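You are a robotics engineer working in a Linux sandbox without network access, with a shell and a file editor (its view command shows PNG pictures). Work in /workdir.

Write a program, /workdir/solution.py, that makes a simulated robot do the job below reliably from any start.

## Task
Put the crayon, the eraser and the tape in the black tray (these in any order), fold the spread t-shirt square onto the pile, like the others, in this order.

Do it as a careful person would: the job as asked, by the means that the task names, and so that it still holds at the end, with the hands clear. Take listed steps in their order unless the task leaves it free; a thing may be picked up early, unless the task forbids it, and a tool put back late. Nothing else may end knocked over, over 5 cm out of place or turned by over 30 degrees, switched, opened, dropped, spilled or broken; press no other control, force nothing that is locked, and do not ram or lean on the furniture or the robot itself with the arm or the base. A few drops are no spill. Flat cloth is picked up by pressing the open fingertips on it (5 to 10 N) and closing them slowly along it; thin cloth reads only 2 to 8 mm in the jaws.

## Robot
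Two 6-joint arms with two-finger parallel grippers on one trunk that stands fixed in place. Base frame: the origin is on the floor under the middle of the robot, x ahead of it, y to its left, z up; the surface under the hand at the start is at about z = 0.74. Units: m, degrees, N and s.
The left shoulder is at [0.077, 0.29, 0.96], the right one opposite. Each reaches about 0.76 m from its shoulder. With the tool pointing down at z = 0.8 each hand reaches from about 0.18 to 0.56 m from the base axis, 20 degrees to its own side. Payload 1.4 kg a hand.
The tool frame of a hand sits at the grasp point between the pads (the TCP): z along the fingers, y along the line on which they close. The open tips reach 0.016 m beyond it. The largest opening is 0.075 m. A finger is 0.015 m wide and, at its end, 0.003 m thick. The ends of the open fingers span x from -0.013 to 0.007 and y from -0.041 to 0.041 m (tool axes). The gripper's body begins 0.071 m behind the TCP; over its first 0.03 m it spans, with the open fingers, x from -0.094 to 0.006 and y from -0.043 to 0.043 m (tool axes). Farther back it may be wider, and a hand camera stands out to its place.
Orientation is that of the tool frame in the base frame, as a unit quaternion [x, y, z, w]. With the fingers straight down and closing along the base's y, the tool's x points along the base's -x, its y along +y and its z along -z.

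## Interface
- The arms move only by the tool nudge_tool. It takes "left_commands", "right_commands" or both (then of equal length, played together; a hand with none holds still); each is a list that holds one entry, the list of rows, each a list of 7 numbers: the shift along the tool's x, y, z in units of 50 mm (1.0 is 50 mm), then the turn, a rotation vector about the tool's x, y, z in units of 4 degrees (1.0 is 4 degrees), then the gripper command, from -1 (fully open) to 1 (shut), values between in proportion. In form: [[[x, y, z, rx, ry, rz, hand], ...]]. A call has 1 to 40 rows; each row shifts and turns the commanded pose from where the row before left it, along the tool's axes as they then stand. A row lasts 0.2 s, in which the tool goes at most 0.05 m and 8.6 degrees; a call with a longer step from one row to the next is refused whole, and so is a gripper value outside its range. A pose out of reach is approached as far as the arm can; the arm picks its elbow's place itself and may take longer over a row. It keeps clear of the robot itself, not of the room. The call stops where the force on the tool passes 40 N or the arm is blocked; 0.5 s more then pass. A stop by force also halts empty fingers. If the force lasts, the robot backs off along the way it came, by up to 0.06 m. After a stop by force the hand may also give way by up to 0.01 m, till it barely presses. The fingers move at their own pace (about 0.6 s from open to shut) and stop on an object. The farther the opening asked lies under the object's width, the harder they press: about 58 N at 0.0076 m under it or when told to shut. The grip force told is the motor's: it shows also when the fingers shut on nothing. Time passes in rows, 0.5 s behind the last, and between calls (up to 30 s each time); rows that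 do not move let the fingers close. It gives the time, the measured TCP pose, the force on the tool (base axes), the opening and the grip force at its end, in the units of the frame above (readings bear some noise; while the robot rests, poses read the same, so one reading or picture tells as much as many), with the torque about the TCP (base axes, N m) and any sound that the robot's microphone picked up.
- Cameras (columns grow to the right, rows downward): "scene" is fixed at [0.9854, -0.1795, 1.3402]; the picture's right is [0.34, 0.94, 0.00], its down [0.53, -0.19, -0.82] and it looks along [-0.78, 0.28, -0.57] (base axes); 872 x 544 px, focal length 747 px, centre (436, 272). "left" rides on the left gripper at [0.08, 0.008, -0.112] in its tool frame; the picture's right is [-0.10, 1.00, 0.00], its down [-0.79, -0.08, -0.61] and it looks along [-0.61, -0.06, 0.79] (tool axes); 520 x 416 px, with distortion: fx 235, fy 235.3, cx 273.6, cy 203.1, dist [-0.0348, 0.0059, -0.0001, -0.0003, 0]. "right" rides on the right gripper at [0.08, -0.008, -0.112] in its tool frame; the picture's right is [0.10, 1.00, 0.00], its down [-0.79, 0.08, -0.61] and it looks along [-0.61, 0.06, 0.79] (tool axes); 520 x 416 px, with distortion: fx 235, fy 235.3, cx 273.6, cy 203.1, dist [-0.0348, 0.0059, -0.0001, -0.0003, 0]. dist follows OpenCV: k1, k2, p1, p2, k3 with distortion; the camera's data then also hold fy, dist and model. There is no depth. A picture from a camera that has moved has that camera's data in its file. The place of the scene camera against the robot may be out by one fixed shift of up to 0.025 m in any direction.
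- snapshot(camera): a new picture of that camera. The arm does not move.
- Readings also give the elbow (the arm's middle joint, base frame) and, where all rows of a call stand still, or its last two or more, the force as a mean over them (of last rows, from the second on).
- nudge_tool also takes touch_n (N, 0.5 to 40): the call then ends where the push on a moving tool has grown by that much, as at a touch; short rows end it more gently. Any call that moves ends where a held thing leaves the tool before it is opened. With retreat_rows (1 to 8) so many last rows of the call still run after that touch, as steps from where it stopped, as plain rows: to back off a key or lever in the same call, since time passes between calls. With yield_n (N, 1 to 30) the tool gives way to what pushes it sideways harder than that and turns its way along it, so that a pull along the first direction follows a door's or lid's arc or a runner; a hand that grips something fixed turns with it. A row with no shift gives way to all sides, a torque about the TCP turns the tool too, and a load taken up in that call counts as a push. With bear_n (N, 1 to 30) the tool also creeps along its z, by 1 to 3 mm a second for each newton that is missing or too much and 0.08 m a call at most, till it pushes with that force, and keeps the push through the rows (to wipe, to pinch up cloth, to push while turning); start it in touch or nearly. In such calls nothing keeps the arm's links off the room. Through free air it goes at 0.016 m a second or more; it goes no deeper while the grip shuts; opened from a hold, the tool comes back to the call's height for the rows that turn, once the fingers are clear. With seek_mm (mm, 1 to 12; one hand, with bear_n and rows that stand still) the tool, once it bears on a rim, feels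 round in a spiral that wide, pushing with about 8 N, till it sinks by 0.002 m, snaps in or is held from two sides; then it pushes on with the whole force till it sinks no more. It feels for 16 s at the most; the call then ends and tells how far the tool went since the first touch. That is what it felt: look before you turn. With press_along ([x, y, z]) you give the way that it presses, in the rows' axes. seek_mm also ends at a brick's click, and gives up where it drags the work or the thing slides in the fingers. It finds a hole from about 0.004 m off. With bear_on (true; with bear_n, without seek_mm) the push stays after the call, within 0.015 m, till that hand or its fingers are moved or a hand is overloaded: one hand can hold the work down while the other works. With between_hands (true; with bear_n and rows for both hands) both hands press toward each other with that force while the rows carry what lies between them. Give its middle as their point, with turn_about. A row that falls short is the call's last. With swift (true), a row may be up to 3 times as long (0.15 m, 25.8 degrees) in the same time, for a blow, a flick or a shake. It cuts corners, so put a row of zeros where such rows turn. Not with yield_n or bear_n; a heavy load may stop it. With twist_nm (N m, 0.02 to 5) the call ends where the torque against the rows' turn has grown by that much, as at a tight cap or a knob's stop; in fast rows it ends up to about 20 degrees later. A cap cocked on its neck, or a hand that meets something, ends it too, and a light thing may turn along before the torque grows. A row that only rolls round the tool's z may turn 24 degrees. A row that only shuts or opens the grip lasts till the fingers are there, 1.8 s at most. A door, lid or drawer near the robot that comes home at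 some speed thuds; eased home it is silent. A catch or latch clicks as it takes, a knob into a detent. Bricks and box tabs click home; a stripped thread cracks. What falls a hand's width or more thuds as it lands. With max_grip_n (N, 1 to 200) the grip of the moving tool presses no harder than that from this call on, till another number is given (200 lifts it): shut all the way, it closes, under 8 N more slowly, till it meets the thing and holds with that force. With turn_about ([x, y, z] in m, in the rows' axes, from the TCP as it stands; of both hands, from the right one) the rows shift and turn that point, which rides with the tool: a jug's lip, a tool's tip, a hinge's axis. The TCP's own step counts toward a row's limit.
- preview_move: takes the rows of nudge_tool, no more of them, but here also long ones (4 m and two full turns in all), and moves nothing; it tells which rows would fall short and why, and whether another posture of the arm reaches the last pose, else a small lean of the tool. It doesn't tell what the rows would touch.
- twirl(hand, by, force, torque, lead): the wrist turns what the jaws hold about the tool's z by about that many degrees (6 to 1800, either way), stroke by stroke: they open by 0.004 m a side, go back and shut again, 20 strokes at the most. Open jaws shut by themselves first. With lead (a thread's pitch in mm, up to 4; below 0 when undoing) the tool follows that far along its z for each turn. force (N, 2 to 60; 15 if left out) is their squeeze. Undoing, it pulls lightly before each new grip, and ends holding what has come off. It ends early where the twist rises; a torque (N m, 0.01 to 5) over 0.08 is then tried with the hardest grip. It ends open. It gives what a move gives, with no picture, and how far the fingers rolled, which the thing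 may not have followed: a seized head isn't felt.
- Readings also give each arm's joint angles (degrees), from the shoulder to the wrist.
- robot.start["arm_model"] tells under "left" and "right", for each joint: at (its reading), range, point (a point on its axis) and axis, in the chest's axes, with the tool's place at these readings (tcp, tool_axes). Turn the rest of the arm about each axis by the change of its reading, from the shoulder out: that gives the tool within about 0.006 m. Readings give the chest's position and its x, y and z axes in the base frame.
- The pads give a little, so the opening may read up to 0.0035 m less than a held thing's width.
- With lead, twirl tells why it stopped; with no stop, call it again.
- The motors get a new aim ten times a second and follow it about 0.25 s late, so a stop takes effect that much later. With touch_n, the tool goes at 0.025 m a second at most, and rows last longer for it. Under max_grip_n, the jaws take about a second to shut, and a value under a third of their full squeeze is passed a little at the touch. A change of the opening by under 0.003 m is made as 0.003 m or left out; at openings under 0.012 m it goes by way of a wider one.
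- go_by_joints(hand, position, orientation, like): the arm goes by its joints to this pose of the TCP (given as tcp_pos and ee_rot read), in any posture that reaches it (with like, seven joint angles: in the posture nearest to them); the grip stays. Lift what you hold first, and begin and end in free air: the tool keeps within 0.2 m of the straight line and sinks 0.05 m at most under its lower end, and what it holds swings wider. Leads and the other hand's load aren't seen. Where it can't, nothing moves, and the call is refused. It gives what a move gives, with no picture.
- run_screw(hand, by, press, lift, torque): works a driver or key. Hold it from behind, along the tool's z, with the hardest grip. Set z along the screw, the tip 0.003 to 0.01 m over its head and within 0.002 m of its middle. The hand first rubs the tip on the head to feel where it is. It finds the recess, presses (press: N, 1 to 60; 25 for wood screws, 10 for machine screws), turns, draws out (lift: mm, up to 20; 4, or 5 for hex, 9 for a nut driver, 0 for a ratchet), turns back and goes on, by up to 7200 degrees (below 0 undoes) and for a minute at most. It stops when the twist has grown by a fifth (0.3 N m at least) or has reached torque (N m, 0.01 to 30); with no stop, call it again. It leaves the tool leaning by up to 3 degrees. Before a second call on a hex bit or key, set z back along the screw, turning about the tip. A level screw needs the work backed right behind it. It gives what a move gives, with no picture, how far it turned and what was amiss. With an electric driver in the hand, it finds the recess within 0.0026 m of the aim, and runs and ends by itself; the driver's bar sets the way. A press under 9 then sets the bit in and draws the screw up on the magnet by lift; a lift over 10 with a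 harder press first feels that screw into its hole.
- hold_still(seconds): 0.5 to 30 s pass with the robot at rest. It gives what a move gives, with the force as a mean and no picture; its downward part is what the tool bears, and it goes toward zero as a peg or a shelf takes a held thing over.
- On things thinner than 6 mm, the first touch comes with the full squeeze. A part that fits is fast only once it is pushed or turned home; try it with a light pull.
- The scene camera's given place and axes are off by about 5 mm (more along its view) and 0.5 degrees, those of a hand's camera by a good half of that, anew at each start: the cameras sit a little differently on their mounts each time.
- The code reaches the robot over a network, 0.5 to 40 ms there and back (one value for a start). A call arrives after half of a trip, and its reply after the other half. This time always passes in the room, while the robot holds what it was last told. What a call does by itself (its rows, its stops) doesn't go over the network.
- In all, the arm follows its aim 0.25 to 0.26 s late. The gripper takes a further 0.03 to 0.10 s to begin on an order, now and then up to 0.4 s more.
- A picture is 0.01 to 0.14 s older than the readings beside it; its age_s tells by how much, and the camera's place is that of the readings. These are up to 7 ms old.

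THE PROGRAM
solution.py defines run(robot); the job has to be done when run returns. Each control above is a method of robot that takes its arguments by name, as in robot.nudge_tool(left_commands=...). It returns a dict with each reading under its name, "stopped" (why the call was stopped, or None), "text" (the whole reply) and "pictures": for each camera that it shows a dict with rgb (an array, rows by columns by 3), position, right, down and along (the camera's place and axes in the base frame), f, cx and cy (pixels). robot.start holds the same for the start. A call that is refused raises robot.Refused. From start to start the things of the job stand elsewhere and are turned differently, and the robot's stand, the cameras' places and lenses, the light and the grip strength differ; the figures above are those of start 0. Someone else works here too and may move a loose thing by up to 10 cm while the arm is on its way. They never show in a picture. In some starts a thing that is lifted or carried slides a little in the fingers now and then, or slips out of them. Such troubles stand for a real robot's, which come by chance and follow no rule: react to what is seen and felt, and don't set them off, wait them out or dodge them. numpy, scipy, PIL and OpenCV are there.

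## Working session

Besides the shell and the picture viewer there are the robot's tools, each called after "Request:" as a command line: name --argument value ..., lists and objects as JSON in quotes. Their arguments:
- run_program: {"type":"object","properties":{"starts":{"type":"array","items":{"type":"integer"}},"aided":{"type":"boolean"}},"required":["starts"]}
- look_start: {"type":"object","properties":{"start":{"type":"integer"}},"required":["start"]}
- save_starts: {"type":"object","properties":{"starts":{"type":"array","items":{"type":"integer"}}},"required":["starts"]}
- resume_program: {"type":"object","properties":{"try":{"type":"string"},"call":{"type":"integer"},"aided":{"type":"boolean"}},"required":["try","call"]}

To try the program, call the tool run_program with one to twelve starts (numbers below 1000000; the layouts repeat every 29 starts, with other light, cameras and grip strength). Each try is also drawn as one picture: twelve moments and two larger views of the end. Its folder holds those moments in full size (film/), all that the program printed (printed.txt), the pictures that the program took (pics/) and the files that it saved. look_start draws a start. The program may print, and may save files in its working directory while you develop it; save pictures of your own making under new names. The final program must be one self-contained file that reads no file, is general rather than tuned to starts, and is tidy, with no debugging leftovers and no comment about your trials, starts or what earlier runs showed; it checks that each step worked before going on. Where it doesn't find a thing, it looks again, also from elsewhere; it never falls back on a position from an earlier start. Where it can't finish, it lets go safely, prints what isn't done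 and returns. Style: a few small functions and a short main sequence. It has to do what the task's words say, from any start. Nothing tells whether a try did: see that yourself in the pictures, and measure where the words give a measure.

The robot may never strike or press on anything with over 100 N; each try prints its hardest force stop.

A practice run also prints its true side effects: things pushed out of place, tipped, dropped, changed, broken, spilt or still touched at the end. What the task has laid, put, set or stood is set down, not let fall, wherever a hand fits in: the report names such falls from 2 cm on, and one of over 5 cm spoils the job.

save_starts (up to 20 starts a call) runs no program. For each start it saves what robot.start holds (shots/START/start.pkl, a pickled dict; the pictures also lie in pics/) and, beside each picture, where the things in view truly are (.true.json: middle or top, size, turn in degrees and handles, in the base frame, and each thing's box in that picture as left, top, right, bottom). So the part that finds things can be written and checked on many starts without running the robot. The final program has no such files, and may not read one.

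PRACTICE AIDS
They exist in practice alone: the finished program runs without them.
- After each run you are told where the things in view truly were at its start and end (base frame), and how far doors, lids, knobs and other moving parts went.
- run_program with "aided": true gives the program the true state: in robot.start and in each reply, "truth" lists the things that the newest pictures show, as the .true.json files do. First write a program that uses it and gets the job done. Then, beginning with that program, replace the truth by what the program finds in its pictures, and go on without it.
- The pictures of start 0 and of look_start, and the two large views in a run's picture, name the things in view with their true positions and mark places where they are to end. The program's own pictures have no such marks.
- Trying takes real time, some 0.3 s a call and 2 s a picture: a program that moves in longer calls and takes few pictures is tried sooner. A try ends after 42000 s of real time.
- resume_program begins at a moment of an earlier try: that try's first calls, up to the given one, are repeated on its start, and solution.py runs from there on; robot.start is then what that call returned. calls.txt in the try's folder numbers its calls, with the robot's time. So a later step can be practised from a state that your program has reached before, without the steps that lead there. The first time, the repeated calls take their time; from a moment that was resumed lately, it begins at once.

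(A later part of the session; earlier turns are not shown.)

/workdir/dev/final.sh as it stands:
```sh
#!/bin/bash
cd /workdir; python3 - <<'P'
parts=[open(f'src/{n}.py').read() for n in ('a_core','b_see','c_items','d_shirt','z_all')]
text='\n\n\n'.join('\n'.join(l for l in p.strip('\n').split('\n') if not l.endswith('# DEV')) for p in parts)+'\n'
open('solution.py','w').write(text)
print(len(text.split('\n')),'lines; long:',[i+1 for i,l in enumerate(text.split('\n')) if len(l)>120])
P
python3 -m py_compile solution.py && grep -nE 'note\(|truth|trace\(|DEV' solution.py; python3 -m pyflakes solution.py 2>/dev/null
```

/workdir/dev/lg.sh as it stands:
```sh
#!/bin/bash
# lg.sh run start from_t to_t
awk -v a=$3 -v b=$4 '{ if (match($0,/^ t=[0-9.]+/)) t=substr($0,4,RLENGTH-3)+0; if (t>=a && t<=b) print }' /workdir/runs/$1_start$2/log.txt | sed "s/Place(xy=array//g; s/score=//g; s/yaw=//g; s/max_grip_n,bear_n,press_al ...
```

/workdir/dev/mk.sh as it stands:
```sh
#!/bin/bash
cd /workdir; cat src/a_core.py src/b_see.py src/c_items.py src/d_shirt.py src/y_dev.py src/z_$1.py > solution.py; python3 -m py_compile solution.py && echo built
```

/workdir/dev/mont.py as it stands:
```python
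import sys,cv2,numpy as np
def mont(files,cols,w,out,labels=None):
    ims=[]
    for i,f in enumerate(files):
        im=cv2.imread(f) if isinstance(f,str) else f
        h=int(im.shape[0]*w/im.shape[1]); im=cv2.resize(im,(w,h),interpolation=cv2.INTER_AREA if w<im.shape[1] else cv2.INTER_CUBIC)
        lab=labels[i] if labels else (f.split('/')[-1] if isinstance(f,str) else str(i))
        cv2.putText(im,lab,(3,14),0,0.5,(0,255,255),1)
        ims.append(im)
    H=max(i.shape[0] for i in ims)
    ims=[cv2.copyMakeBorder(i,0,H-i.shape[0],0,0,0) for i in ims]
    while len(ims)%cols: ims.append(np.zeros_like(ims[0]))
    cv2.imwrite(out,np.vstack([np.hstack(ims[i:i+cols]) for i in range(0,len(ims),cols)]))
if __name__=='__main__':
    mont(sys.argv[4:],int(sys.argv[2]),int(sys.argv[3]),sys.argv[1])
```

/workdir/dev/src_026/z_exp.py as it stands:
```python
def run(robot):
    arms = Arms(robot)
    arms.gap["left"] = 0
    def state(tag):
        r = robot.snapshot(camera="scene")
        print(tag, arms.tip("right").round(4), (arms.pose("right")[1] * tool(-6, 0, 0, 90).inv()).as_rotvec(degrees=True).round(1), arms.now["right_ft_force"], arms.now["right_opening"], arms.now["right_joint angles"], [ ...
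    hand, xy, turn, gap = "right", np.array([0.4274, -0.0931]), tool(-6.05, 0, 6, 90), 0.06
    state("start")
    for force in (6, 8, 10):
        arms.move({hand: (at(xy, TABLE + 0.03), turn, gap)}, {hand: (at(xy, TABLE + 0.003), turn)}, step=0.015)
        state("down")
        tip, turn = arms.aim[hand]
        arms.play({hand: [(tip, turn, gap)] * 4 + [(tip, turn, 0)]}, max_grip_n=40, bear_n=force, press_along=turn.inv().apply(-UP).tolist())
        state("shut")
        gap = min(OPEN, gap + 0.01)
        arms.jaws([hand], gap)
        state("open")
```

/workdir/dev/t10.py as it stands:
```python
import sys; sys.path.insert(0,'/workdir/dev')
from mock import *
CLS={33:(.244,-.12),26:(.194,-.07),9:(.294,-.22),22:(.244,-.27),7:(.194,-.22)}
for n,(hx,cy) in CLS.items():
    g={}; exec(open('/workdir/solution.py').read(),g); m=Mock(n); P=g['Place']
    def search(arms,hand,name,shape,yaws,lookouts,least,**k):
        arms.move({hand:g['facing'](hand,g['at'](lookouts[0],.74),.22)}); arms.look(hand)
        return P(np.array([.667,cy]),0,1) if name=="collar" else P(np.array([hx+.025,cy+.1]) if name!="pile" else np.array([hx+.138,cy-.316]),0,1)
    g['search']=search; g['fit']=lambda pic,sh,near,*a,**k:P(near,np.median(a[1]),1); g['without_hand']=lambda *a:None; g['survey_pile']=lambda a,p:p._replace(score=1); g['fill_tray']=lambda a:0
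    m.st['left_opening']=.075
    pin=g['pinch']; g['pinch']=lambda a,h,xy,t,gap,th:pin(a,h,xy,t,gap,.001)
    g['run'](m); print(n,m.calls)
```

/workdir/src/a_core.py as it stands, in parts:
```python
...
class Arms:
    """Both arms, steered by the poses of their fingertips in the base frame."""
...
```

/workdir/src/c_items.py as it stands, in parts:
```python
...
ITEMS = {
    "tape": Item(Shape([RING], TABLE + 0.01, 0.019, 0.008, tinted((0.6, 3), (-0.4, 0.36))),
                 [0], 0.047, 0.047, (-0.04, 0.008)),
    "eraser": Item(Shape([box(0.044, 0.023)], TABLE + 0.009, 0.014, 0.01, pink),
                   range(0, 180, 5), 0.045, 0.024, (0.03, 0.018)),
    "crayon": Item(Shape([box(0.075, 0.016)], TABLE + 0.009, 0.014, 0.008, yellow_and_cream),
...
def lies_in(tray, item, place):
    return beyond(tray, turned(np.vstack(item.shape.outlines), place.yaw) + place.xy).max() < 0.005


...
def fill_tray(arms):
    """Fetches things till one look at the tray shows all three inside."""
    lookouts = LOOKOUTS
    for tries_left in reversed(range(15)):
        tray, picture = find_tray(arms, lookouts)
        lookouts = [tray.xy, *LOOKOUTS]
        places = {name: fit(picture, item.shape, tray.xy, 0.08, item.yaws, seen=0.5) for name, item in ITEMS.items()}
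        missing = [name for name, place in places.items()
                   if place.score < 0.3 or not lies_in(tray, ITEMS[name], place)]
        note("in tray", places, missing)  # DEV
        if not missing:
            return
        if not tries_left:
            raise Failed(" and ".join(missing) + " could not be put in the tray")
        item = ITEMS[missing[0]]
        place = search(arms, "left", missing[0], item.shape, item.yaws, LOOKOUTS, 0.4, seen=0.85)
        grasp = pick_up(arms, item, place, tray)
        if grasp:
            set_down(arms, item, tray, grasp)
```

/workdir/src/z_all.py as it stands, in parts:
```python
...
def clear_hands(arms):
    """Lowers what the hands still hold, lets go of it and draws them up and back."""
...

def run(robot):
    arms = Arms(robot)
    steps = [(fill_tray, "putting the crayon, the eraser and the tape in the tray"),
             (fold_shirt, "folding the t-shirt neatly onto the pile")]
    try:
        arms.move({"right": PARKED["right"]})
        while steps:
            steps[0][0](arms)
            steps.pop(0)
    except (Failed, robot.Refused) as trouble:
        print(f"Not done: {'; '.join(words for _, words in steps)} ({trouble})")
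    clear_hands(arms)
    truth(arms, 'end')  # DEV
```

View /workdir/dev/m1.png

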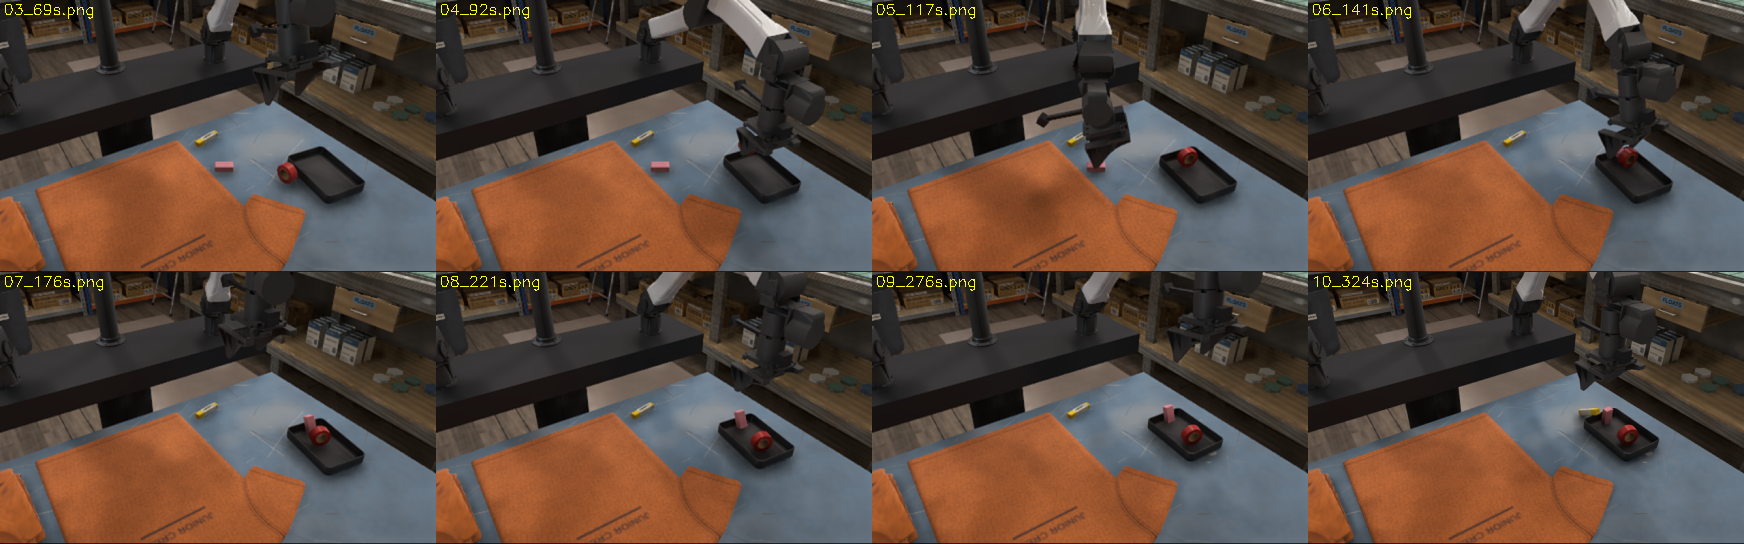

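```bash
cd /workdir; python3 - <<'P'
def sub(path, old, new, n=1):
    s=open(path).read(); assert s.count(old)==n,(path,old,s.count(old)); open(path,'w').write(s.replace(old,new))
c='src/c_items.py'
sub(c,'place.yaw) + place.xy).max() < 0.005','place.yaw) + place.xy).max() < 0.01')
sub(c,'''        missing = [name for name, place in places.items()
                   if place.score < 0.3 or not lies_in(tray, ITEMS[name], place)]
''','''        seen = [name for name in ITEMS if places[name].score > 0.3]
        missing = [name for name in seen if not lies_in(tray, ITEMS[name], places[name])]
        missing += [name for name in ITEMS if name not in seen]
''')
z=open('src/z_all.py').read()
open('src/z_exp.py','w').write(z+'''

def run(robot):
    arms = Arms(robot); arms.gap["left"] = 0
    clear_hands(arms)
''')
P
dev/mk.sh exp
```

```text
built
```

Request:
resume_program --try "026_start141" --call 122 --aided true

```text
start 141: the program ran to its end; ended at 152 s after 6 calls; force stops 0; side effects: none; picture: runs/033_start141/film.png
truly, at the start (base frame, m): crayon middle [0.266, 0.076, 0.748], turned -107.0 degrees; black tray top [0.563, 0.236, 0.744], turned -126.0 degrees; eraser middle [0.378, 0.114, 0.748], turned -147.0 degrees; tape middle [0.484, 0.086, 0.749], turned -121.0 degrees; orange t-shirt middle [0.504, -0.17, 0.742], its own corners (two of the hem, then the upper outer ends) [[0.244, 0.012, 0.742], [0.244, -0.352, 0.743], [0.631, -0.445, 0.743], [0.631, 0.104, 0.743]], the middle of its top edge [0.728, -0.17, 0.742], 100% lying open; tray middle [0.563, 0.236, 0.754], turned -126.0 degrees; folded orange t-shirt middle [0.382, -0.486, 0.771], turned -89.0 degrees; folded orange t-shirt middle [0.379, -0.483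, 0.75], turned -91.0 degrees
truly, at the end (base frame, m): crayon middle [0.576, 0.201, 0.752], turned -34.0 degrees; black tray top [0.565, 0.236, 0.744], turned -126.0 degrees; eraser middle [0.609, 0.234, 0.752], turned 148.0 degrees; tape middle [0.544, 0.261, 0.753], turned -126.0 degrees; orange t-shirt middle [0.446, -0.133, 0.743], its own corners (two of the hem, then the upper outer ends) [[0.2, 0.027, 0.743], [0.182, -0.292, 0.729], [0.56, -0.407, 0.742], [0.586, 0.118, 0.741]], the middle of its top edge [0.67, -0.139, 0.742], 97% lying open; folded orange t-shirt middle [0.382, -0.486, 0.771], turned -89.0 degrees; folded orange t-shirt middle [0.379, -0.483, 0.75], turned -91.0 degrees; tray middle [0.565, 0.236, 0.754], turned -126.0 degrees
```

```bash
cd /workdir; dev/lg.sh 033 141 0 400 330
```

```text
 t=141.9 l n=2 tip=[ 0.2121 -0.0561 0.7546] err=[0.4 0.4 2.6] F=[-1.2, 1.9, 2.4] op=0.0 gf=41.9 touch_n
 t=142.8 l n=1 tip=[ 0.2118 -0.0601 0.7568] err=[ 0. -3.6 4.8] F=[0.6, -0.7, 3.7] op=0.0249 gf=0.0 
 t=143.9 l n=3 tip=[ 0.2167 -0.0431 0.8077] err=[ -3.2 2.2 -15.4] F=[0.0, -0.1, -1.6] op=0.0249 gf=0.2 
 NOTE left hand out of reach, approached as far as the arm can: row 3 (row 3: the arm would meet the other arm; short by 0.011 m and 0.0 degrees)
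 t=145.6 r n=20 tip=[0.6172 0.0588 0.917 ] err=[287.2 508.8 -53. ] F=[2.4, 1.3, -1.9] op=0.0636 gf=0.1 
 NOTE right hand out of reach, approached as far as the arm can: row 6 (row 6: the arm is stretched; short by 0.019 m and 1.0 degrees)
 t=149.2 r n=15 tip=[ 0.332 -0.4513 0.9674] err=[ 2. -1.3 -2.6] F=[-3.4, 1.6, -1.6] op=0.0734 gf=0.0 
 t=152.0 l n=11 tip=[0.331 0.2441 0.9756] err=[ 1. -5.9 5.6] F=[-1.4, -0.4, -0.6] op=0.0748 gf=0.0 
```

```bash
cd /workdir; dev/final.sh; python3 dev/t10.py; cp solution.py dev/final_034.py; cp -r src dev/src_034; diff dev/final_026.py solution.py | grep -c '^[<>]'
```

```text
789 lines; long: []
33 44
26 44
9 44
22 44
7 44
105
```

Request:
run_program --starts '[170,175,177,191,145,147,149,152,154,157,166,167]' --aided false

```text
start 170: the program ran to its end; ended at 234 s after 167 calls; force stops 0; side effects: none; picture: runs/034_start170/film.png
truly, at the start (base frame, m): crayon middle [0.266, 0.076, 0.748], turned -107.0 degrees; black tray top [0.563, 0.236, 0.744], turned -126.0 degrees; eraser middle [0.378, 0.114, 0.748], turned -147.0 degrees; tape middle [0.484, 0.086, 0.749], turned -121.0 degrees; orange t-shirt middle [0.504, -0.17, 0.742], its own corners (two of the hem, then the upper outer ends) [[0.244, 0.012, 0.742], [0.244, -0.352, 0.743], [0.631, -0.445, 0.743], [0.631, 0.104, 0.743]], the middle of its top edge [0.728, -0.17, 0.742], 100% lying open; tray middle [0.563, 0.236, 0.754], turned -126.0 degrees
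truly, at the end (base frame, m): crayon middle [0.573, 0.2, 0.752], turned -35.0 degrees; black tray top [0.564, 0.236, 0.744], turned -126.0 degrees; eraser middle [0.61, 0.227, 0.752], turned 146.0 degrees; tape middle [0.542, 0.264, 0.753], turned -128.0 degrees; orange t-shirt middle [0.369, -0.464, 0.799], its own corners (two of the hem, then the upper outer ends) [[0.479, -0.459, 0.788], [0.442, -0.512, 0.784], [0.43, -0.456, 0.796], [0.418, -0.525, 0.812]], the middle of its top edge [0.485, -0.476, 0.783], 26% lying open; folded orange t-shirt middle [0.398, -0.468, 0.771], turned -92.0 degrees; folded orange t-shirt middle [0.394, -0.471, 0.75], turned -93.0 degrees; tray middle [0.564, 0.236, 0.754], turned -126.0 degrees

start 175: the program ran to its end; ended at 87 s after 84 calls; force stops 0; side effects: none; picture: runs/034_start175/film.png
truly, at the start (base frame, m): crayon middle [0.198, 0.061, 0.748], turned -98.0 degrees; black tray top [0.484, 0.238, 0.744], turned -89.0 degrees; eraser middle [0.331, 0.209, 0.748], turned 115.0 degrees; tape middle [0.434, 0.126, 0.749], turned -74.0 degrees; orange t-shirt middle [0.454, -0.17, 0.742], its own corners (two of the hem, then the upper outer ends) [[0.194, 0.012, 0.742], [0.194, -0.352, 0.743], [0.581, -0.445, 0.743], [0.581, 0.104, 0.743]], the middle of its top edge [0.678, -0.17, 0.742], 100% lying open; tray middle [0.484, 0.238, 0.754], turned -89.0 degrees
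truly, at the end (base frame, m): crayon middle [0.198, 0.061, 0.748], turned -98.0 degrees; black tray top [0.483, 0.24, 0.744], turned -89.0 degrees; eraser middle [0.519, 0.257, 0.752], turned -178.0 degrees; tape middle [0.447, 0.258, 0.753], turned -41.0 degrees; orange t-shirt middle [0.454, -0.17, 0.742], its own corners (two of the hem, then the upper outer ends) [[0.194, 0.012, 0.742], [0.194, -0.352, 0.743], [0.581, -0.445, 0.743], [0.581, 0.104, 0.743]], the middle of its top edge [0.678, -0.17, 0.742], 100% lying open; folded orange t-shirt middle [0.332, -0.486, 0.771], turned -89.0 degrees; folded orange t-shirt middle [0.329, -0.483, 0.75], turned -91.0 degrees; tray middle [0.483, 0.24, 0.754], turned -89.0 degrees
Not done: putting the crayon, the eraser and the tape in the tray; folding the t-shirt neatly onto the pile (the crayon was not found)

start 177: the program ran to its end; ended at 415 s after 343 calls; force stops 0; side effects: none; picture: runs/034_start177/film.png
truly, at the start (base frame, m): crayon middle [0.444, 0.253, 0.748], turned -62.0 degrees; black tray top [0.601, 0.337, 0.744], turned -87.0 degrees; eraser middle [0.284, 0.27, 0.748], turned -165.0 degrees; tape middle [0.521, 0.226, 0.749], turned -116.0 degrees; orange t-shirt middle [0.504, -0.07, 0.742], its own corners (two of the hem, then the upper outer ends) [[0.244, 0.112, 0.742], [0.244, -0.252, 0.743], [0.631, -0.345, 0.743], [0.631, 0.204, 0.743]], the middle of its top edge [0.728, -0.07, 0.742], 100% lying open; tray middle [0.601, 0.337, 0.754], turned -87.0 degrees; folded orange t-shirt middle [0.382, -0.386, 0.771], turned -89.0 degrees; folded orange t-shirt middle [0.379, -0.383, 0.75], turned -91.0 degrees
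truly, at the end (base frame, m): crayon middle [0.444, 0.253, 0.748], turned -62.0 degrees; black tray top [0.601, 0.337, 0.744], turned -87.0 degrees; eraser middle [0.288, 0.263, 0.748], turned -168.0 degrees; tape middle [0.566, 0.341, 0.753], turned -102.0 degrees; orange t-shirt middle [0.504, -0.07, 0.742], its own corners (two of the hem, then the upper outer ends) [[0.244, 0.112, 0.742], [0.244, -0.252, 0.743], [0.631, -0.345, 0.743], [0.631, 0.204, 0.743]], the middle of its top edge [0.728, -0.07, 0.742], 100% lying open; folded orange t-shirt middle [0.382, -0.386, 0.771], turned -89.0 degrees; folded orange t-shirt middle [0.379, -0.383, 0.75], turned -91.0 degrees; tray middle [0.601, 0.337, 0.754], turned -87.0 degrees
Not done: putting the crayon, the eraser and the tape in the tray; folding the t-shirt neatly onto the pile (eraser and crayon could not be put in the tray)

start 191: the program ran to its end; ended at 226 s after 168 calls; force stops 0; side effects: none; picture: runs/034_start191/film.png
truly, at the start (base frame, m): crayon middle [0.288, -0.001, 0.748], turned 164.0 degrees; black tray top [0.336, 0.199, 0.744], turned -64.0 degrees; eraser middle [0.357, 0.074, 0.748], turned -67.0 degrees; tape middle [0.431, 0.011, 0.749], turned -83.0 degrees; orange t-shirt middle [0.454, -0.22, 0.742], its own corners (two of the hem, then the upper outer ends) [[0.194, -0.038, 0.742], [0.194, -0.402, 0.743], [0.581, -0.495, 0.743], [0.581, 0.054, 0.743]], the middle of its top edge [0.678, -0.22, 0.742], 100% lying open; tray middle [0.336, 0.199, 0.754], turned -64.0 degrees; folded orange t-shirt middle [0.332, -0.536, 0.771], turned -89.0 degrees; folded orange t-shirt middle [0.329, -0.533, 0.75], turned -91.0 degrees
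truly, at the end (base frame, m): crayon middle [0.366, 0.186, 0.752], turned -150.0 degrees; black tray top [0.336, 0.199, 0.744], turned -64.0 degrees; eraser middle [0.354, 0.226, 0.752], turned 31.0 degrees; tape middle [0.289, 0.183, 0.753], turned -29.0 degrees; orange t-shirt middle [0.306, -0.54, 0.797], its own corners (two of the hem, then the upper outer ends) [[0.409, -0.489, 0.786], [0.395, -0.613, 0.788], [0.36, -0.541, 0.789], [0.354, -0.602, 0.804]], the middle of its top edge [0.428, -0.565, 0.783], 27% lying open; folded orange t-shirt middle [0.327, -0.541, 0.771], turned -104.0 degrees; tray middle [0.336, 0.199, 0.754], turned -64.0 degrees; folded orange t-shirt middle [0.321, -0.548, 0.75], turned -104.0 degrees

start 145: the program ran to its end; ended at 226 s after 165 calls; force stops 0; side effects: none; picture: runs/034_start145/film.png
truly, at the start (base frame, m): crayon middle [0.361, 0.169, 0.748], turned -68.0 degrees; black tray top [0.516, 0.203, 0.744], turned -91.0 degrees; eraser middle [0.325, 0.063, 0.748], turned -96.0 degrees; tape middle [0.437, 0.051, 0.749], turned -114.0 degrees; orange t-shirt middle [0.454, -0.17, 0.742], its own corners (two of the hem, then the upper outer ends) [[0.194, 0.012, 0.742], [0.194, -0.352, 0.743], [0.581, -0.445, 0.743], [0.581, 0.104, 0.743]], the middle of its top edge [0.678, -0.17, 0.742], 100% lying open; tray middle [0.516, 0.203, 0.754], turned -91.0 degrees; folded orange t-shirt middle [0.332, -0.486, 0.771], turned -89.0 degrees; folded orange t-shirt middle [0.329, -0.483, 0.75], turned -91.0 degrees
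truly, at the end (base frame, m): crayon middle [0.545, 0.183, 0.752], turned 1.0 degrees; black tray top [0.516, 0.203, 0.744], turned -91.0 degrees; eraser middle [0.551, 0.217, 0.752], turned 1.0 degrees; tape middle [0.479, 0.208, 0.753], turned -72.0 degrees; orange t-shirt middle [0.324, -0.469, 0.8], its own corners (two of the hem, then the upper outer ends) [[0.439, -0.416, 0.787], [0.409, -0.5, 0.79], [0.377, -0.449, 0.799], [0.388, -0.529, 0.814]], the middle of its top edge [0.445, -0.484, 0.783], 26% lying open; folded orange t-shirt middle [0.337, -0.477, 0.771], turned -89.0 degrees; folded orange t-shirt middle [0.338, -0.477, 0.75], turned -90.0 degrees; tray middle [0.516, 0.203, 0.754], turned -91.0 degrees

start 147: the program ran to its end; ended at 238 s after 167 calls; force stops 0; side effects: none; picture: runs/034_start147/film.png
truly, at the start (base frame, m): crayon middle [0.396, 0.247, 0.748], turned -67.0 degrees; black tray top [0.622, 0.237, 0.744], turned -59.0 degrees; eraser middle [0.427, 0.073, 0.748], turned -82.0 degrees; tape middle [0.501, 0.1, 0.749], turned -68.0 degrees; orange t-shirt middle [0.504, -0.17, 0.742], its own corners (two of the hem, then the upper outer ends) [[0.244, 0.012, 0.742], [0.244, -0.352, 0.743], [0.631, -0.444, 0.743], [0.631, 0.104, 0.743]], the middle of its top edge [0.728, -0.17, 0.742], 100% lying open; tray middle [0.622, 0.237, 0.754], turned -59.0 degrees; folded orange t-shirt middle [0.383, -0.486, 0.771], turned -89.0 degrees; folded orange t-shirt middle [0.38, -0.482, 0.75], turned -91.0 degrees
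truly, at the end (base frame, m): crayon middle [0.677, 0.237, 0.752], turned 31.0 degrees; black tray top [0.634, 0.24, 0.744], turned -60.0 degrees; eraser middle [0.651, 0.273, 0.752], turned 31.0 degrees; tape middle [0.6, 0.226, 0.753], turned -15.0 degrees; orange t-shirt middle [0.356, -0.484, 0.797], its own corners (two of the hem, then the upper outer ends) [[0.464, -0.446, 0.788], [0.464, -0.513, 0.787], [0.399, -0.482, 0.788], [0.423, -0.527, 0.809]], the middle of its top edge [0.477, -0.459, 0.783], 26% lying open; folded orange t-shirt middle [0.381, -0.488, 0.771], turned -88.0 degrees; folded orange t-shirt middle [0.382, -0.486, 0.75], turned -89.0 degrees; tray middle [0.634, 0.24, 0.754], turned -60.0 degrees

start 149: the program ran to its end; ended at 218 s after 156 calls; force stops 0; side effects: none; picture: runs/034_start149/film.png
truly, at the start (base frame, m): crayon middle [0.344, 0.127, 0.748], turned -107.0 degrees; black tray top [0.508, 0.267, 0.744], turned -81.0 degrees; eraser middle [0.313, 0.224, 0.748], turned 27.0 degrees; tape middle [0.453, 0.153, 0.749], turned -86.0 degrees; orange t-shirt middle [0.504, -0.12, 0.742], its own corners (two of the hem, then the upper outer ends) [[0.244, 0.062, 0.742], [0.244, -0.302, 0.743], [0.631, -0.394, 0.743], [0.631, 0.154, 0.743]], the middle of its top edge [0.728, -0.12, 0.742], 100% lying open; tray middle [0.508, 0.267, 0.754], turned -81.0 degrees; folded orange t-shirt middle [0.383, -0.436, 0.771], turned -89.0 degrees; folded orange t-shirt middle [0.38, -0.432, 0.75], turned -91.0 degrees
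truly, at the end (base frame, m): crayon middle [0.539, 0.251, 0.752], turned 12.0 degrees; black tray top [0.508, 0.267, 0.744], turned -81.0 degrees; eraser middle [0.541, 0.29, 0.752], turned 12.0 degrees; tape middle [0.472, 0.267, 0.753], turned -63.0 degrees; orange t-shirt middle [0.375, -0.432, 0.797], its own corners (two of the hem, then the upper outer ends) [[0.484, -0.408, 0.787], [0.471, -0.461, 0.791], [0.422, -0.423, 0.798], [0.428, -0.491, 0.796]], the middle of its top edge [0.491, -0.446, 0.783], 26% lying open; folded orange t-shirt middle [0.394, -0.432, 0.771], turned -94.0 degrees; folded orange t-shirt middle [0.39, -0.437, 0.75], turned -95.0 degrees; tray middle [0.508, 0.267, 0.754], turned -81.0 degrees

start 152: the program ran to its end; ended at 225 s after 165 calls; force stops 0; side effects: none; picture: runs/034_start152/film.png
truly, at the start (base frame, m): crayon middle [0.289, 0.051, 0.748], turned -62.0 degrees; black tray top [0.44, 0.189, 0.744], turned -76.0 degrees; eraser middle [0.3, 0.157, 0.748], turned -176.0 degrees; tape middle [0.41, 0.003, 0.749], turned -97.0 degrees; orange t-shirt middle [0.454, -0.22, 0.742], its own corners (two of the hem, then the upper outer ends) [[0.194, -0.038, 0.742], [0.194, -0.402, 0.743], [0.581, -0.495, 0.743], [0.581, 0.054, 0.743]], the middle of its top edge [0.678, -0.22, 0.742], 100% lying open; tray middle [0.44, 0.189, 0.754], turned -76.0 degrees
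truly, at the end (base frame, m): crayon middle [0.472, 0.174, 0.752], turned 15.0 degrees; black tray top [0.44, 0.189, 0.744], turned -76.0 degrees; eraser middle [0.473, 0.214, 0.752], turned -165.0 degrees; tape middle [0.403, 0.185, 0.753], turned -33.0 degrees; orange t-shirt middle [0.314, -0.552, 0.796], its own corners (two of the hem, then the upper outer ends) [[0.405, -0.509, 0.785], [0.388, -0.606, 0.785], [0.367, -0.559, 0.787], [0.4, -0.598, 0.79]], the middle of its top edge [0.444, -0.589, 0.773], 29% lying open; folded orange t-shirt middle [0.32, -0.547, 0.771], turned -101.0 degrees; folded orange t-shirt middle [0.315, -0.556, 0.75], turned -101.0 degrees; tray middle [0.44, 0.189, 0.754], turned -76.0 degrees

start 154: the program ran to its end; ended at 220 s after 159 calls; force stops 0; side effects: none; picture: runs/034_start154/film.png
truly, at the start (base frame, m): crayon middle [0.402, 0.01, 0.748], turned -95.0 degrees; black tray top [0.565, 0.18, 0.744], turned -104.0 degrees; eraser middle [0.344, 0.108, 0.748], turned -92.0 degrees; tape middle [0.472, 0.018, 0.749], turned -65.0 degrees; orange t-shirt middle [0.554, -0.22, 0.742], its own corners (two of the hem, then the upper outer ends) [[0.294, -0.038, 0.742], [0.294, -0.402, 0.743], [0.681, -0.495, 0.743], [0.681, 0.054, 0.743]], the middle of its top edge [0.778, -0.22, 0.742], 100% lying open; tray middle [0.565, 0.18, 0.754], turned -104.0 degrees
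truly, at the end (base frame, m): crayon middle [0.598, 0.158, 0.752], turned -13.0 degrees; black tray top [0.566, 0.182, 0.744], turned -103.0 degrees; eraser middle [0.608, 0.196, 0.752], turned -12.0 degrees; tape middle [0.532, 0.197, 0.753], turned -51.0 degrees; orange t-shirt middle [0.419, -0.532, 0.797], its own corners (two of the hem, then the upper outer ends) [[0.527, -0.52, 0.785], [0.486, -0.552, 0.788], [0.489, -0.498, 0.797], [0.483, -0.595, 0.805]], the middle of its top edge [0.543, -0.547, 0.783], 27% lying open; folded orange t-shirt middle [0.443, -0.526, 0.771], turned -94.0 degrees; folded orange t-shirt middle [0.441, -0.53, 0.75], turned -95.0 degrees; tray middle [0.566, 0.182, 0.754], turned -103.0 degrees

start 157: the program ran to its end; ended at 225 s after 158 calls; force stops 0; side effects: none; picture: runs/034_start157/film.png
truly, at the start (base frame, m): crayon middle [0.376, -0.001, 0.748], turned -108.0 degrees; black tray top [0.54, 0.136, 0.744], turned -105.0 degrees; eraser middle [0.307, -0.046, 0.748], turned 179.0 degrees; tape middle [0.448, -0.011, 0.749], turned -74.0 degrees; orange t-shirt middle [0.504, -0.27, 0.742], its own corners (two of the hem, then the upper outer ends) [[0.244, -0.088, 0.742], [0.244, -0.452, 0.743], [0.631, -0.545, 0.743], [0.631, 0.004, 0.743]], the middle of its top edge [0.728, -0.27, 0.742], 100% lying open; tray middle [0.54, 0.136, 0.754], turned -105.0 degrees; folded orange t-shirt middle [0.382, -0.586, 0.771], turned -89.0 degrees; folded orange t-shirt middle [0.379, -0.583, 0.75], turned -91.0 degrees
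truly, at the end (base frame, m): crayon middle [0.568, 0.108, 0.752], turned -13.0 degrees; black tray top [0.54, 0.136, 0.744], turned -105.0 degrees; eraser middle [0.579, 0.143, 0.752], turned 166.0 degrees; tape middle [0.507, 0.15, 0.753], turned -42.0 degrees; orange t-shirt middle [0.364, -0.581, 0.799], its own corners (two of the hem, then the upper outer ends) [[0.462, -0.578, 0.788], [0.437, -0.634, 0.789], [0.408, -0.569, 0.788], [0.405, -0.65, 0.807]], the middle of its top edge [0.486, -0.62, 0.783], 26% lying open; folded orange t-shirt middle [0.379, -0.584, 0.771], turned -102.0 degrees; folded orange t-shirt middle [0.376, -0.594, 0.75], turned -102.0 degrees; tray middle [0.54, 0.136, 0.754], turned -105.0 degrees

start 166: the program ran to its end; ended at 213 s after 158 calls; force stops 0; side effects: none; picture: runs/034_start166/film.png
truly, at the start (base frame, m): crayon middle [0.324, 0.064, 0.748], turned -131.0 degrees; black tray top [0.504, 0.219, 0.744], turned -83.0 degrees; eraser middle [0.409, 0.111, 0.748], turned -121.0 degrees; tape middle [0.485, 0.105, 0.749], turned -97.0 degrees; orange t-shirt middle [0.504, -0.17, 0.742], its own corners (two of the hem, then the upper outer ends) [[0.244, 0.012, 0.742], [0.244, -0.352, 0.743], [0.631, -0.445, 0.743], [0.631, 0.104, 0.743]], the middle of its top edge [0.728, -0.17, 0.742], 100% lying open; tray middle [0.504, 0.219, 0.754], turned -83.0 degrees
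truly, at the end (base frame, m): crayon middle [0.533, 0.199, 0.752], turned -173.0 degrees; black tray top [0.503, 0.219, 0.744], turned -83.0 degrees; eraser middle [0.536, 0.238, 0.752], turned -172.0 degrees; tape middle [0.466, 0.232, 0.753], turned -63.0 degrees; orange t-shirt middle [0.362, -0.49, 0.795], its own corners (two of the hem, then the upper outer ends) [[0.465, -0.454, 0.788], [0.439, -0.542, 0.79], [0.406, -0.519, 0.787], [0.427, -0.522, 0.8]], the middle of its top edge [0.493, -0.484, 0.783], 30% lying open; folded orange t-shirt middle [0.393, -0.484, 0.771], turned -94.0 degrees; folded orange t-shirt middle [0.388, -0.488, 0.75], turned -94.0 degrees; tray middle [0.503, 0.219, 0.754], turned -83.0 degrees

start 167: the program ran to its end; ended at 230 s after 168 calls; force stops 0; side effects: none; picture: runs/034_start167/film.png
truly, at the start (base frame, m): crayon middle [0.344, 0.019, 0.748], turned 147.0 degrees; black tray top [0.385, 0.151, 0.744], turned -99.0 degrees; eraser middle [0.454, 0.028, 0.748], turned -112.0 degrees; tape middle [0.486, -0.043, 0.749], turned -93.0 degrees; orange t-shirt middle [0.504, -0.27, 0.742], its own corners (two of the hem, then the upper outer ends) [[0.244, -0.088, 0.742], [0.244, -0.452, 0.743], [0.631, -0.545, 0.743], [0.631, 0.004, 0.743]], the middle of its top edge [0.728, -0.27, 0.742], 100% lying open; tray middle [0.385, 0.151, 0.754], turned -99.0 degrees; folded orange t-shirt middle [0.382, -0.586, 0.771], turned -89.0 degrees; folded orange t-shirt middle [0.379, -0.583, 0.75], turned -91.0 degrees
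truly, at the end (base frame, m): crayon middle [0.412, 0.123, 0.752], turned 172.0 degrees; black tray top [0.385, 0.146, 0.744], turned -98.0 degrees; eraser middle [0.424, 0.162, 0.752], turned -7.0 degrees; tape middle [0.336, 0.161, 0.753], turned -67.0 degrees; orange t-shirt middle [0.37, -0.568, 0.797], its own corners (two of the hem, then the upper outer ends) [[0.477, -0.486, 0.787], [0.423, -0.61, 0.789], [0.436, -0.574, 0.782], [0.462, -0.574, 0.787]], the middle of its top edge [0.508, -0.581, 0.769], 30% lying open; folded orange t-shirt middle [0.375, -0.577, 0.771], turned -95.0 degrees; folded orange t-shirt middle [0.377, -0.579, 0.75], turned -96.0 degrees; tray middle [0.385, 0.146, 0.754], turned -98.0 degrees
```

```bash
cd /workdir; dev/lg.sh 027 146 60 112 260 | grep -vE " q |^search tray|^over tray|^in tray|NOTE stopped" | head -48; cat dev/beam.py | head -20; python3 - <<'P'
import glob,cv2,sys,json
sys.path.insert(0,'dev')
from mont import mont
mont(sorted(glob.glob('runs/034_start175/pics/*left.png'))[-8:],4,420,'dev/m1.png')
P
```

```text
 t=61.1 l n=4 tip=[0.4494 0.2382 0.9541] err=[ 2.4 2.2 -4.7] F=[3.2, -0.1, 0.4] op=0.0748 gf=0.0 
 t=63.4 l n=1 tip=[0.4564 0.2323 0.9419] err=[-1.1 0.3 2.2] F=[-6.0, 1.0, -1.5] op=0.0748 gf=0.0 
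 t=66.1 l n=3 tip=[0.3992 0.1498 0.9646] err=[-0.8 -0.2 4.6] F=[5.8, -2.0, 1.8] op=0.0748 gf=0.0 
search crayon [0.4 0.15] ([0.4 , 0.15]), 0, 0)
 t=68.3 l n=3 tip=[0.5011 0.181 0.958 ] err=[-2. 1. 5.5] F=[-6.6, 1.7, -2.9] op=0.0748 gf=0.0 
search crayon [0.56 0.18] ([0.774, 0.158]), 85.0, 0.0212)
 t=71.2 l n=6 tip=[0.2595 0.121 0.9577] err=[-0.5 1. -2.3] F=[3.1, -1.9, 1.3] op=0.0748 gf=0.1 
search crayon [0.26 0.12] ([0.178, 0.066]), 80.0, 0.6644)
 t=73.5 l n=3 tip=[0.2437 0.0666 0.8616] err=[-1.3 0.6 3.6] F=[0.3, -0.6, 2.2] op=0.0748 gf=0.1 
close ([0.188, 0.068]), 80.0, 0.6393) None
 t=75.8 l n=3 tip=[0.1883 0.0679 0.7817] err=[ 0.3 -0.1 1.7] F=[0.7, -0.4, 0.4] op=0.0569 gf=0.1 
 t=77.5 l n=3 tip=[0.1871 0.0678 0.7626] err=[-0.9 -0.2 6.6] F=[1.9, -2.6, 0.2] op=0.0336 gf=0.0 touch_n
 t=78.4 l n=1 tip=[0.1863 0.0681 0.7626] err=[-1.7 0.1 6.6] F=[0.1, 2.4, 0.7] op=0.0189 gf=0.1 touch_n
 t=80.7 l n=9 tip=[0.2482 0.0912 0.7611] err=[-3.4 -2.2 -1.5] F=[-3.0, 0.1, 3.8] op=0.0 gf=33.6 bear_n,press_along
 t=81.6 l n=2 tip=[0.2495 0.0919 0.8051] err=[ 1.3 0.7 -6. ] F=[0.3, 1.3, -2.1] op=0.0 gf=33.2 
 t=83.5 l n=7 tip=[0.4473 0.2313 0.9632] err=[ 0.3 -0.7 4.4] F=[-5.7, 2.5, -3.1] op=0.075 gf=0.1 
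 t=85.9 l n=1 tip=[0.4566 0.234 0.9442] err=[-1. -0. 4.5] F=[-7.1, 0.3, -2.0] op=0.075 gf=0.0 
 t=88.5 l n=3 tip=[0.3995 0.1513 0.9601] err=[-0.5 1.3 0.1] F=[4.9, -1.0, 1.8] op=0.075 gf=0.0 
search crayon [0.4 0.15] ([0.4 , 0.15]), 0, 0)
 t=90.9 l n=3 tip=[0.5011 0.1811 0.9555] err=[-1.9 1.1 3. ] F=[-0.5, 0.0, 0.6] op=0.075 gf=0.0 
search crayon [0.56 0.18] ([0.562, 0.142]), 70.0, 0.0038)
 t=93.8 l n=6 tip=[0.2611 0.1207 0.9644] err=[1.1 0.7 4.4] F=[3.2, -1.2, 1.5] op=0.075 gf=0.1 
search crayon [0.26 0.12] ([0.236, 0.076]), 80.0, 0.6491)
 t=96.1 l n=3 tip=[0.2468 0.0776 0.8629] err=[1.8 1.6 4.9] F=[-0.2, -0.1, 1.3] op=0.075 gf=0.1 
close ([0.246, 0.078]), 80.0, 0.5990) Grasp(260.0, pitch=0, back=0)
 t=100.3 l n=13 tip=[0.2437 0.0756 0.7824] err=[-2.3 -2.4 -1.6] F=[0.5, 0.0, 1.0] op=0.075 gf=0.2 
close ([0.254, 0.076]), 80.0, 0.6463) Grasp(260.0, pitch=0, back=0)
 t=102.5 l n=1 tip=[0.2515 0.0734 0.7729] err=[-2.5 -2.6 -3.1] F=[-0.1, -2.0, 1.3] op=0.0569 gf=0.2 
 t=104.8 l n=3 tip=[0.2511 0.0726 0.7473] err=[-2.9 -3.4 -1.7] F=[-0.6, -0.1, 0.4] op=0.0391 gf=0.1 touch_n
 t=107.1 l n=1 tip=[0.252 0.073 0.7471] err=[-2. -3. -1.9] F=[-1.1, 0.8, 1.3] op=0.0155 gf=15.5 max_grip_n
 t=108.0 l n=2 tip=[0.2527 0.0749 0.7867] err=[-1.3 -1.1 -7.3] F=[0.2, -1.5, -2.0] op=0.0155 gf=15.1 
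 t=108.7 l n=1 tip=[0.2527 0.0741 0.7952] err=[ 0. -0.8 1.2] F=[0.0, -0.8, -2.1] op=0.0155 gf=15.4 
 t=111.9 l n=13 tip=[0.4247 0.2356 0.7985] err=[-0.3 1.6 4.5] F=[4.2, -0.9, -1.2] op=0.0155 gf=15.7 
tray ([0.482, 0.238]), 0.0, 0.6613)
import sys; sys.path.insert(0,'dev')
from ortho import *
ims=[]
for s in (28,25,9,1):
    d=pickle.load(open(f'shots/{s}/start.pkl','rb'))
    ims.append(grid(ortho(d['pictures']['scene'],z=0.893,x0=-0.2,x1=0.3,y0=-0.5,y1=0.5,res=0.00125),0.3,0.5,0.00125))
cv2.imwrite('dev/o.png',np.vstack([np.hstack(ims[:2]),np.hstack(ims[2:])])[...,::-1])
```

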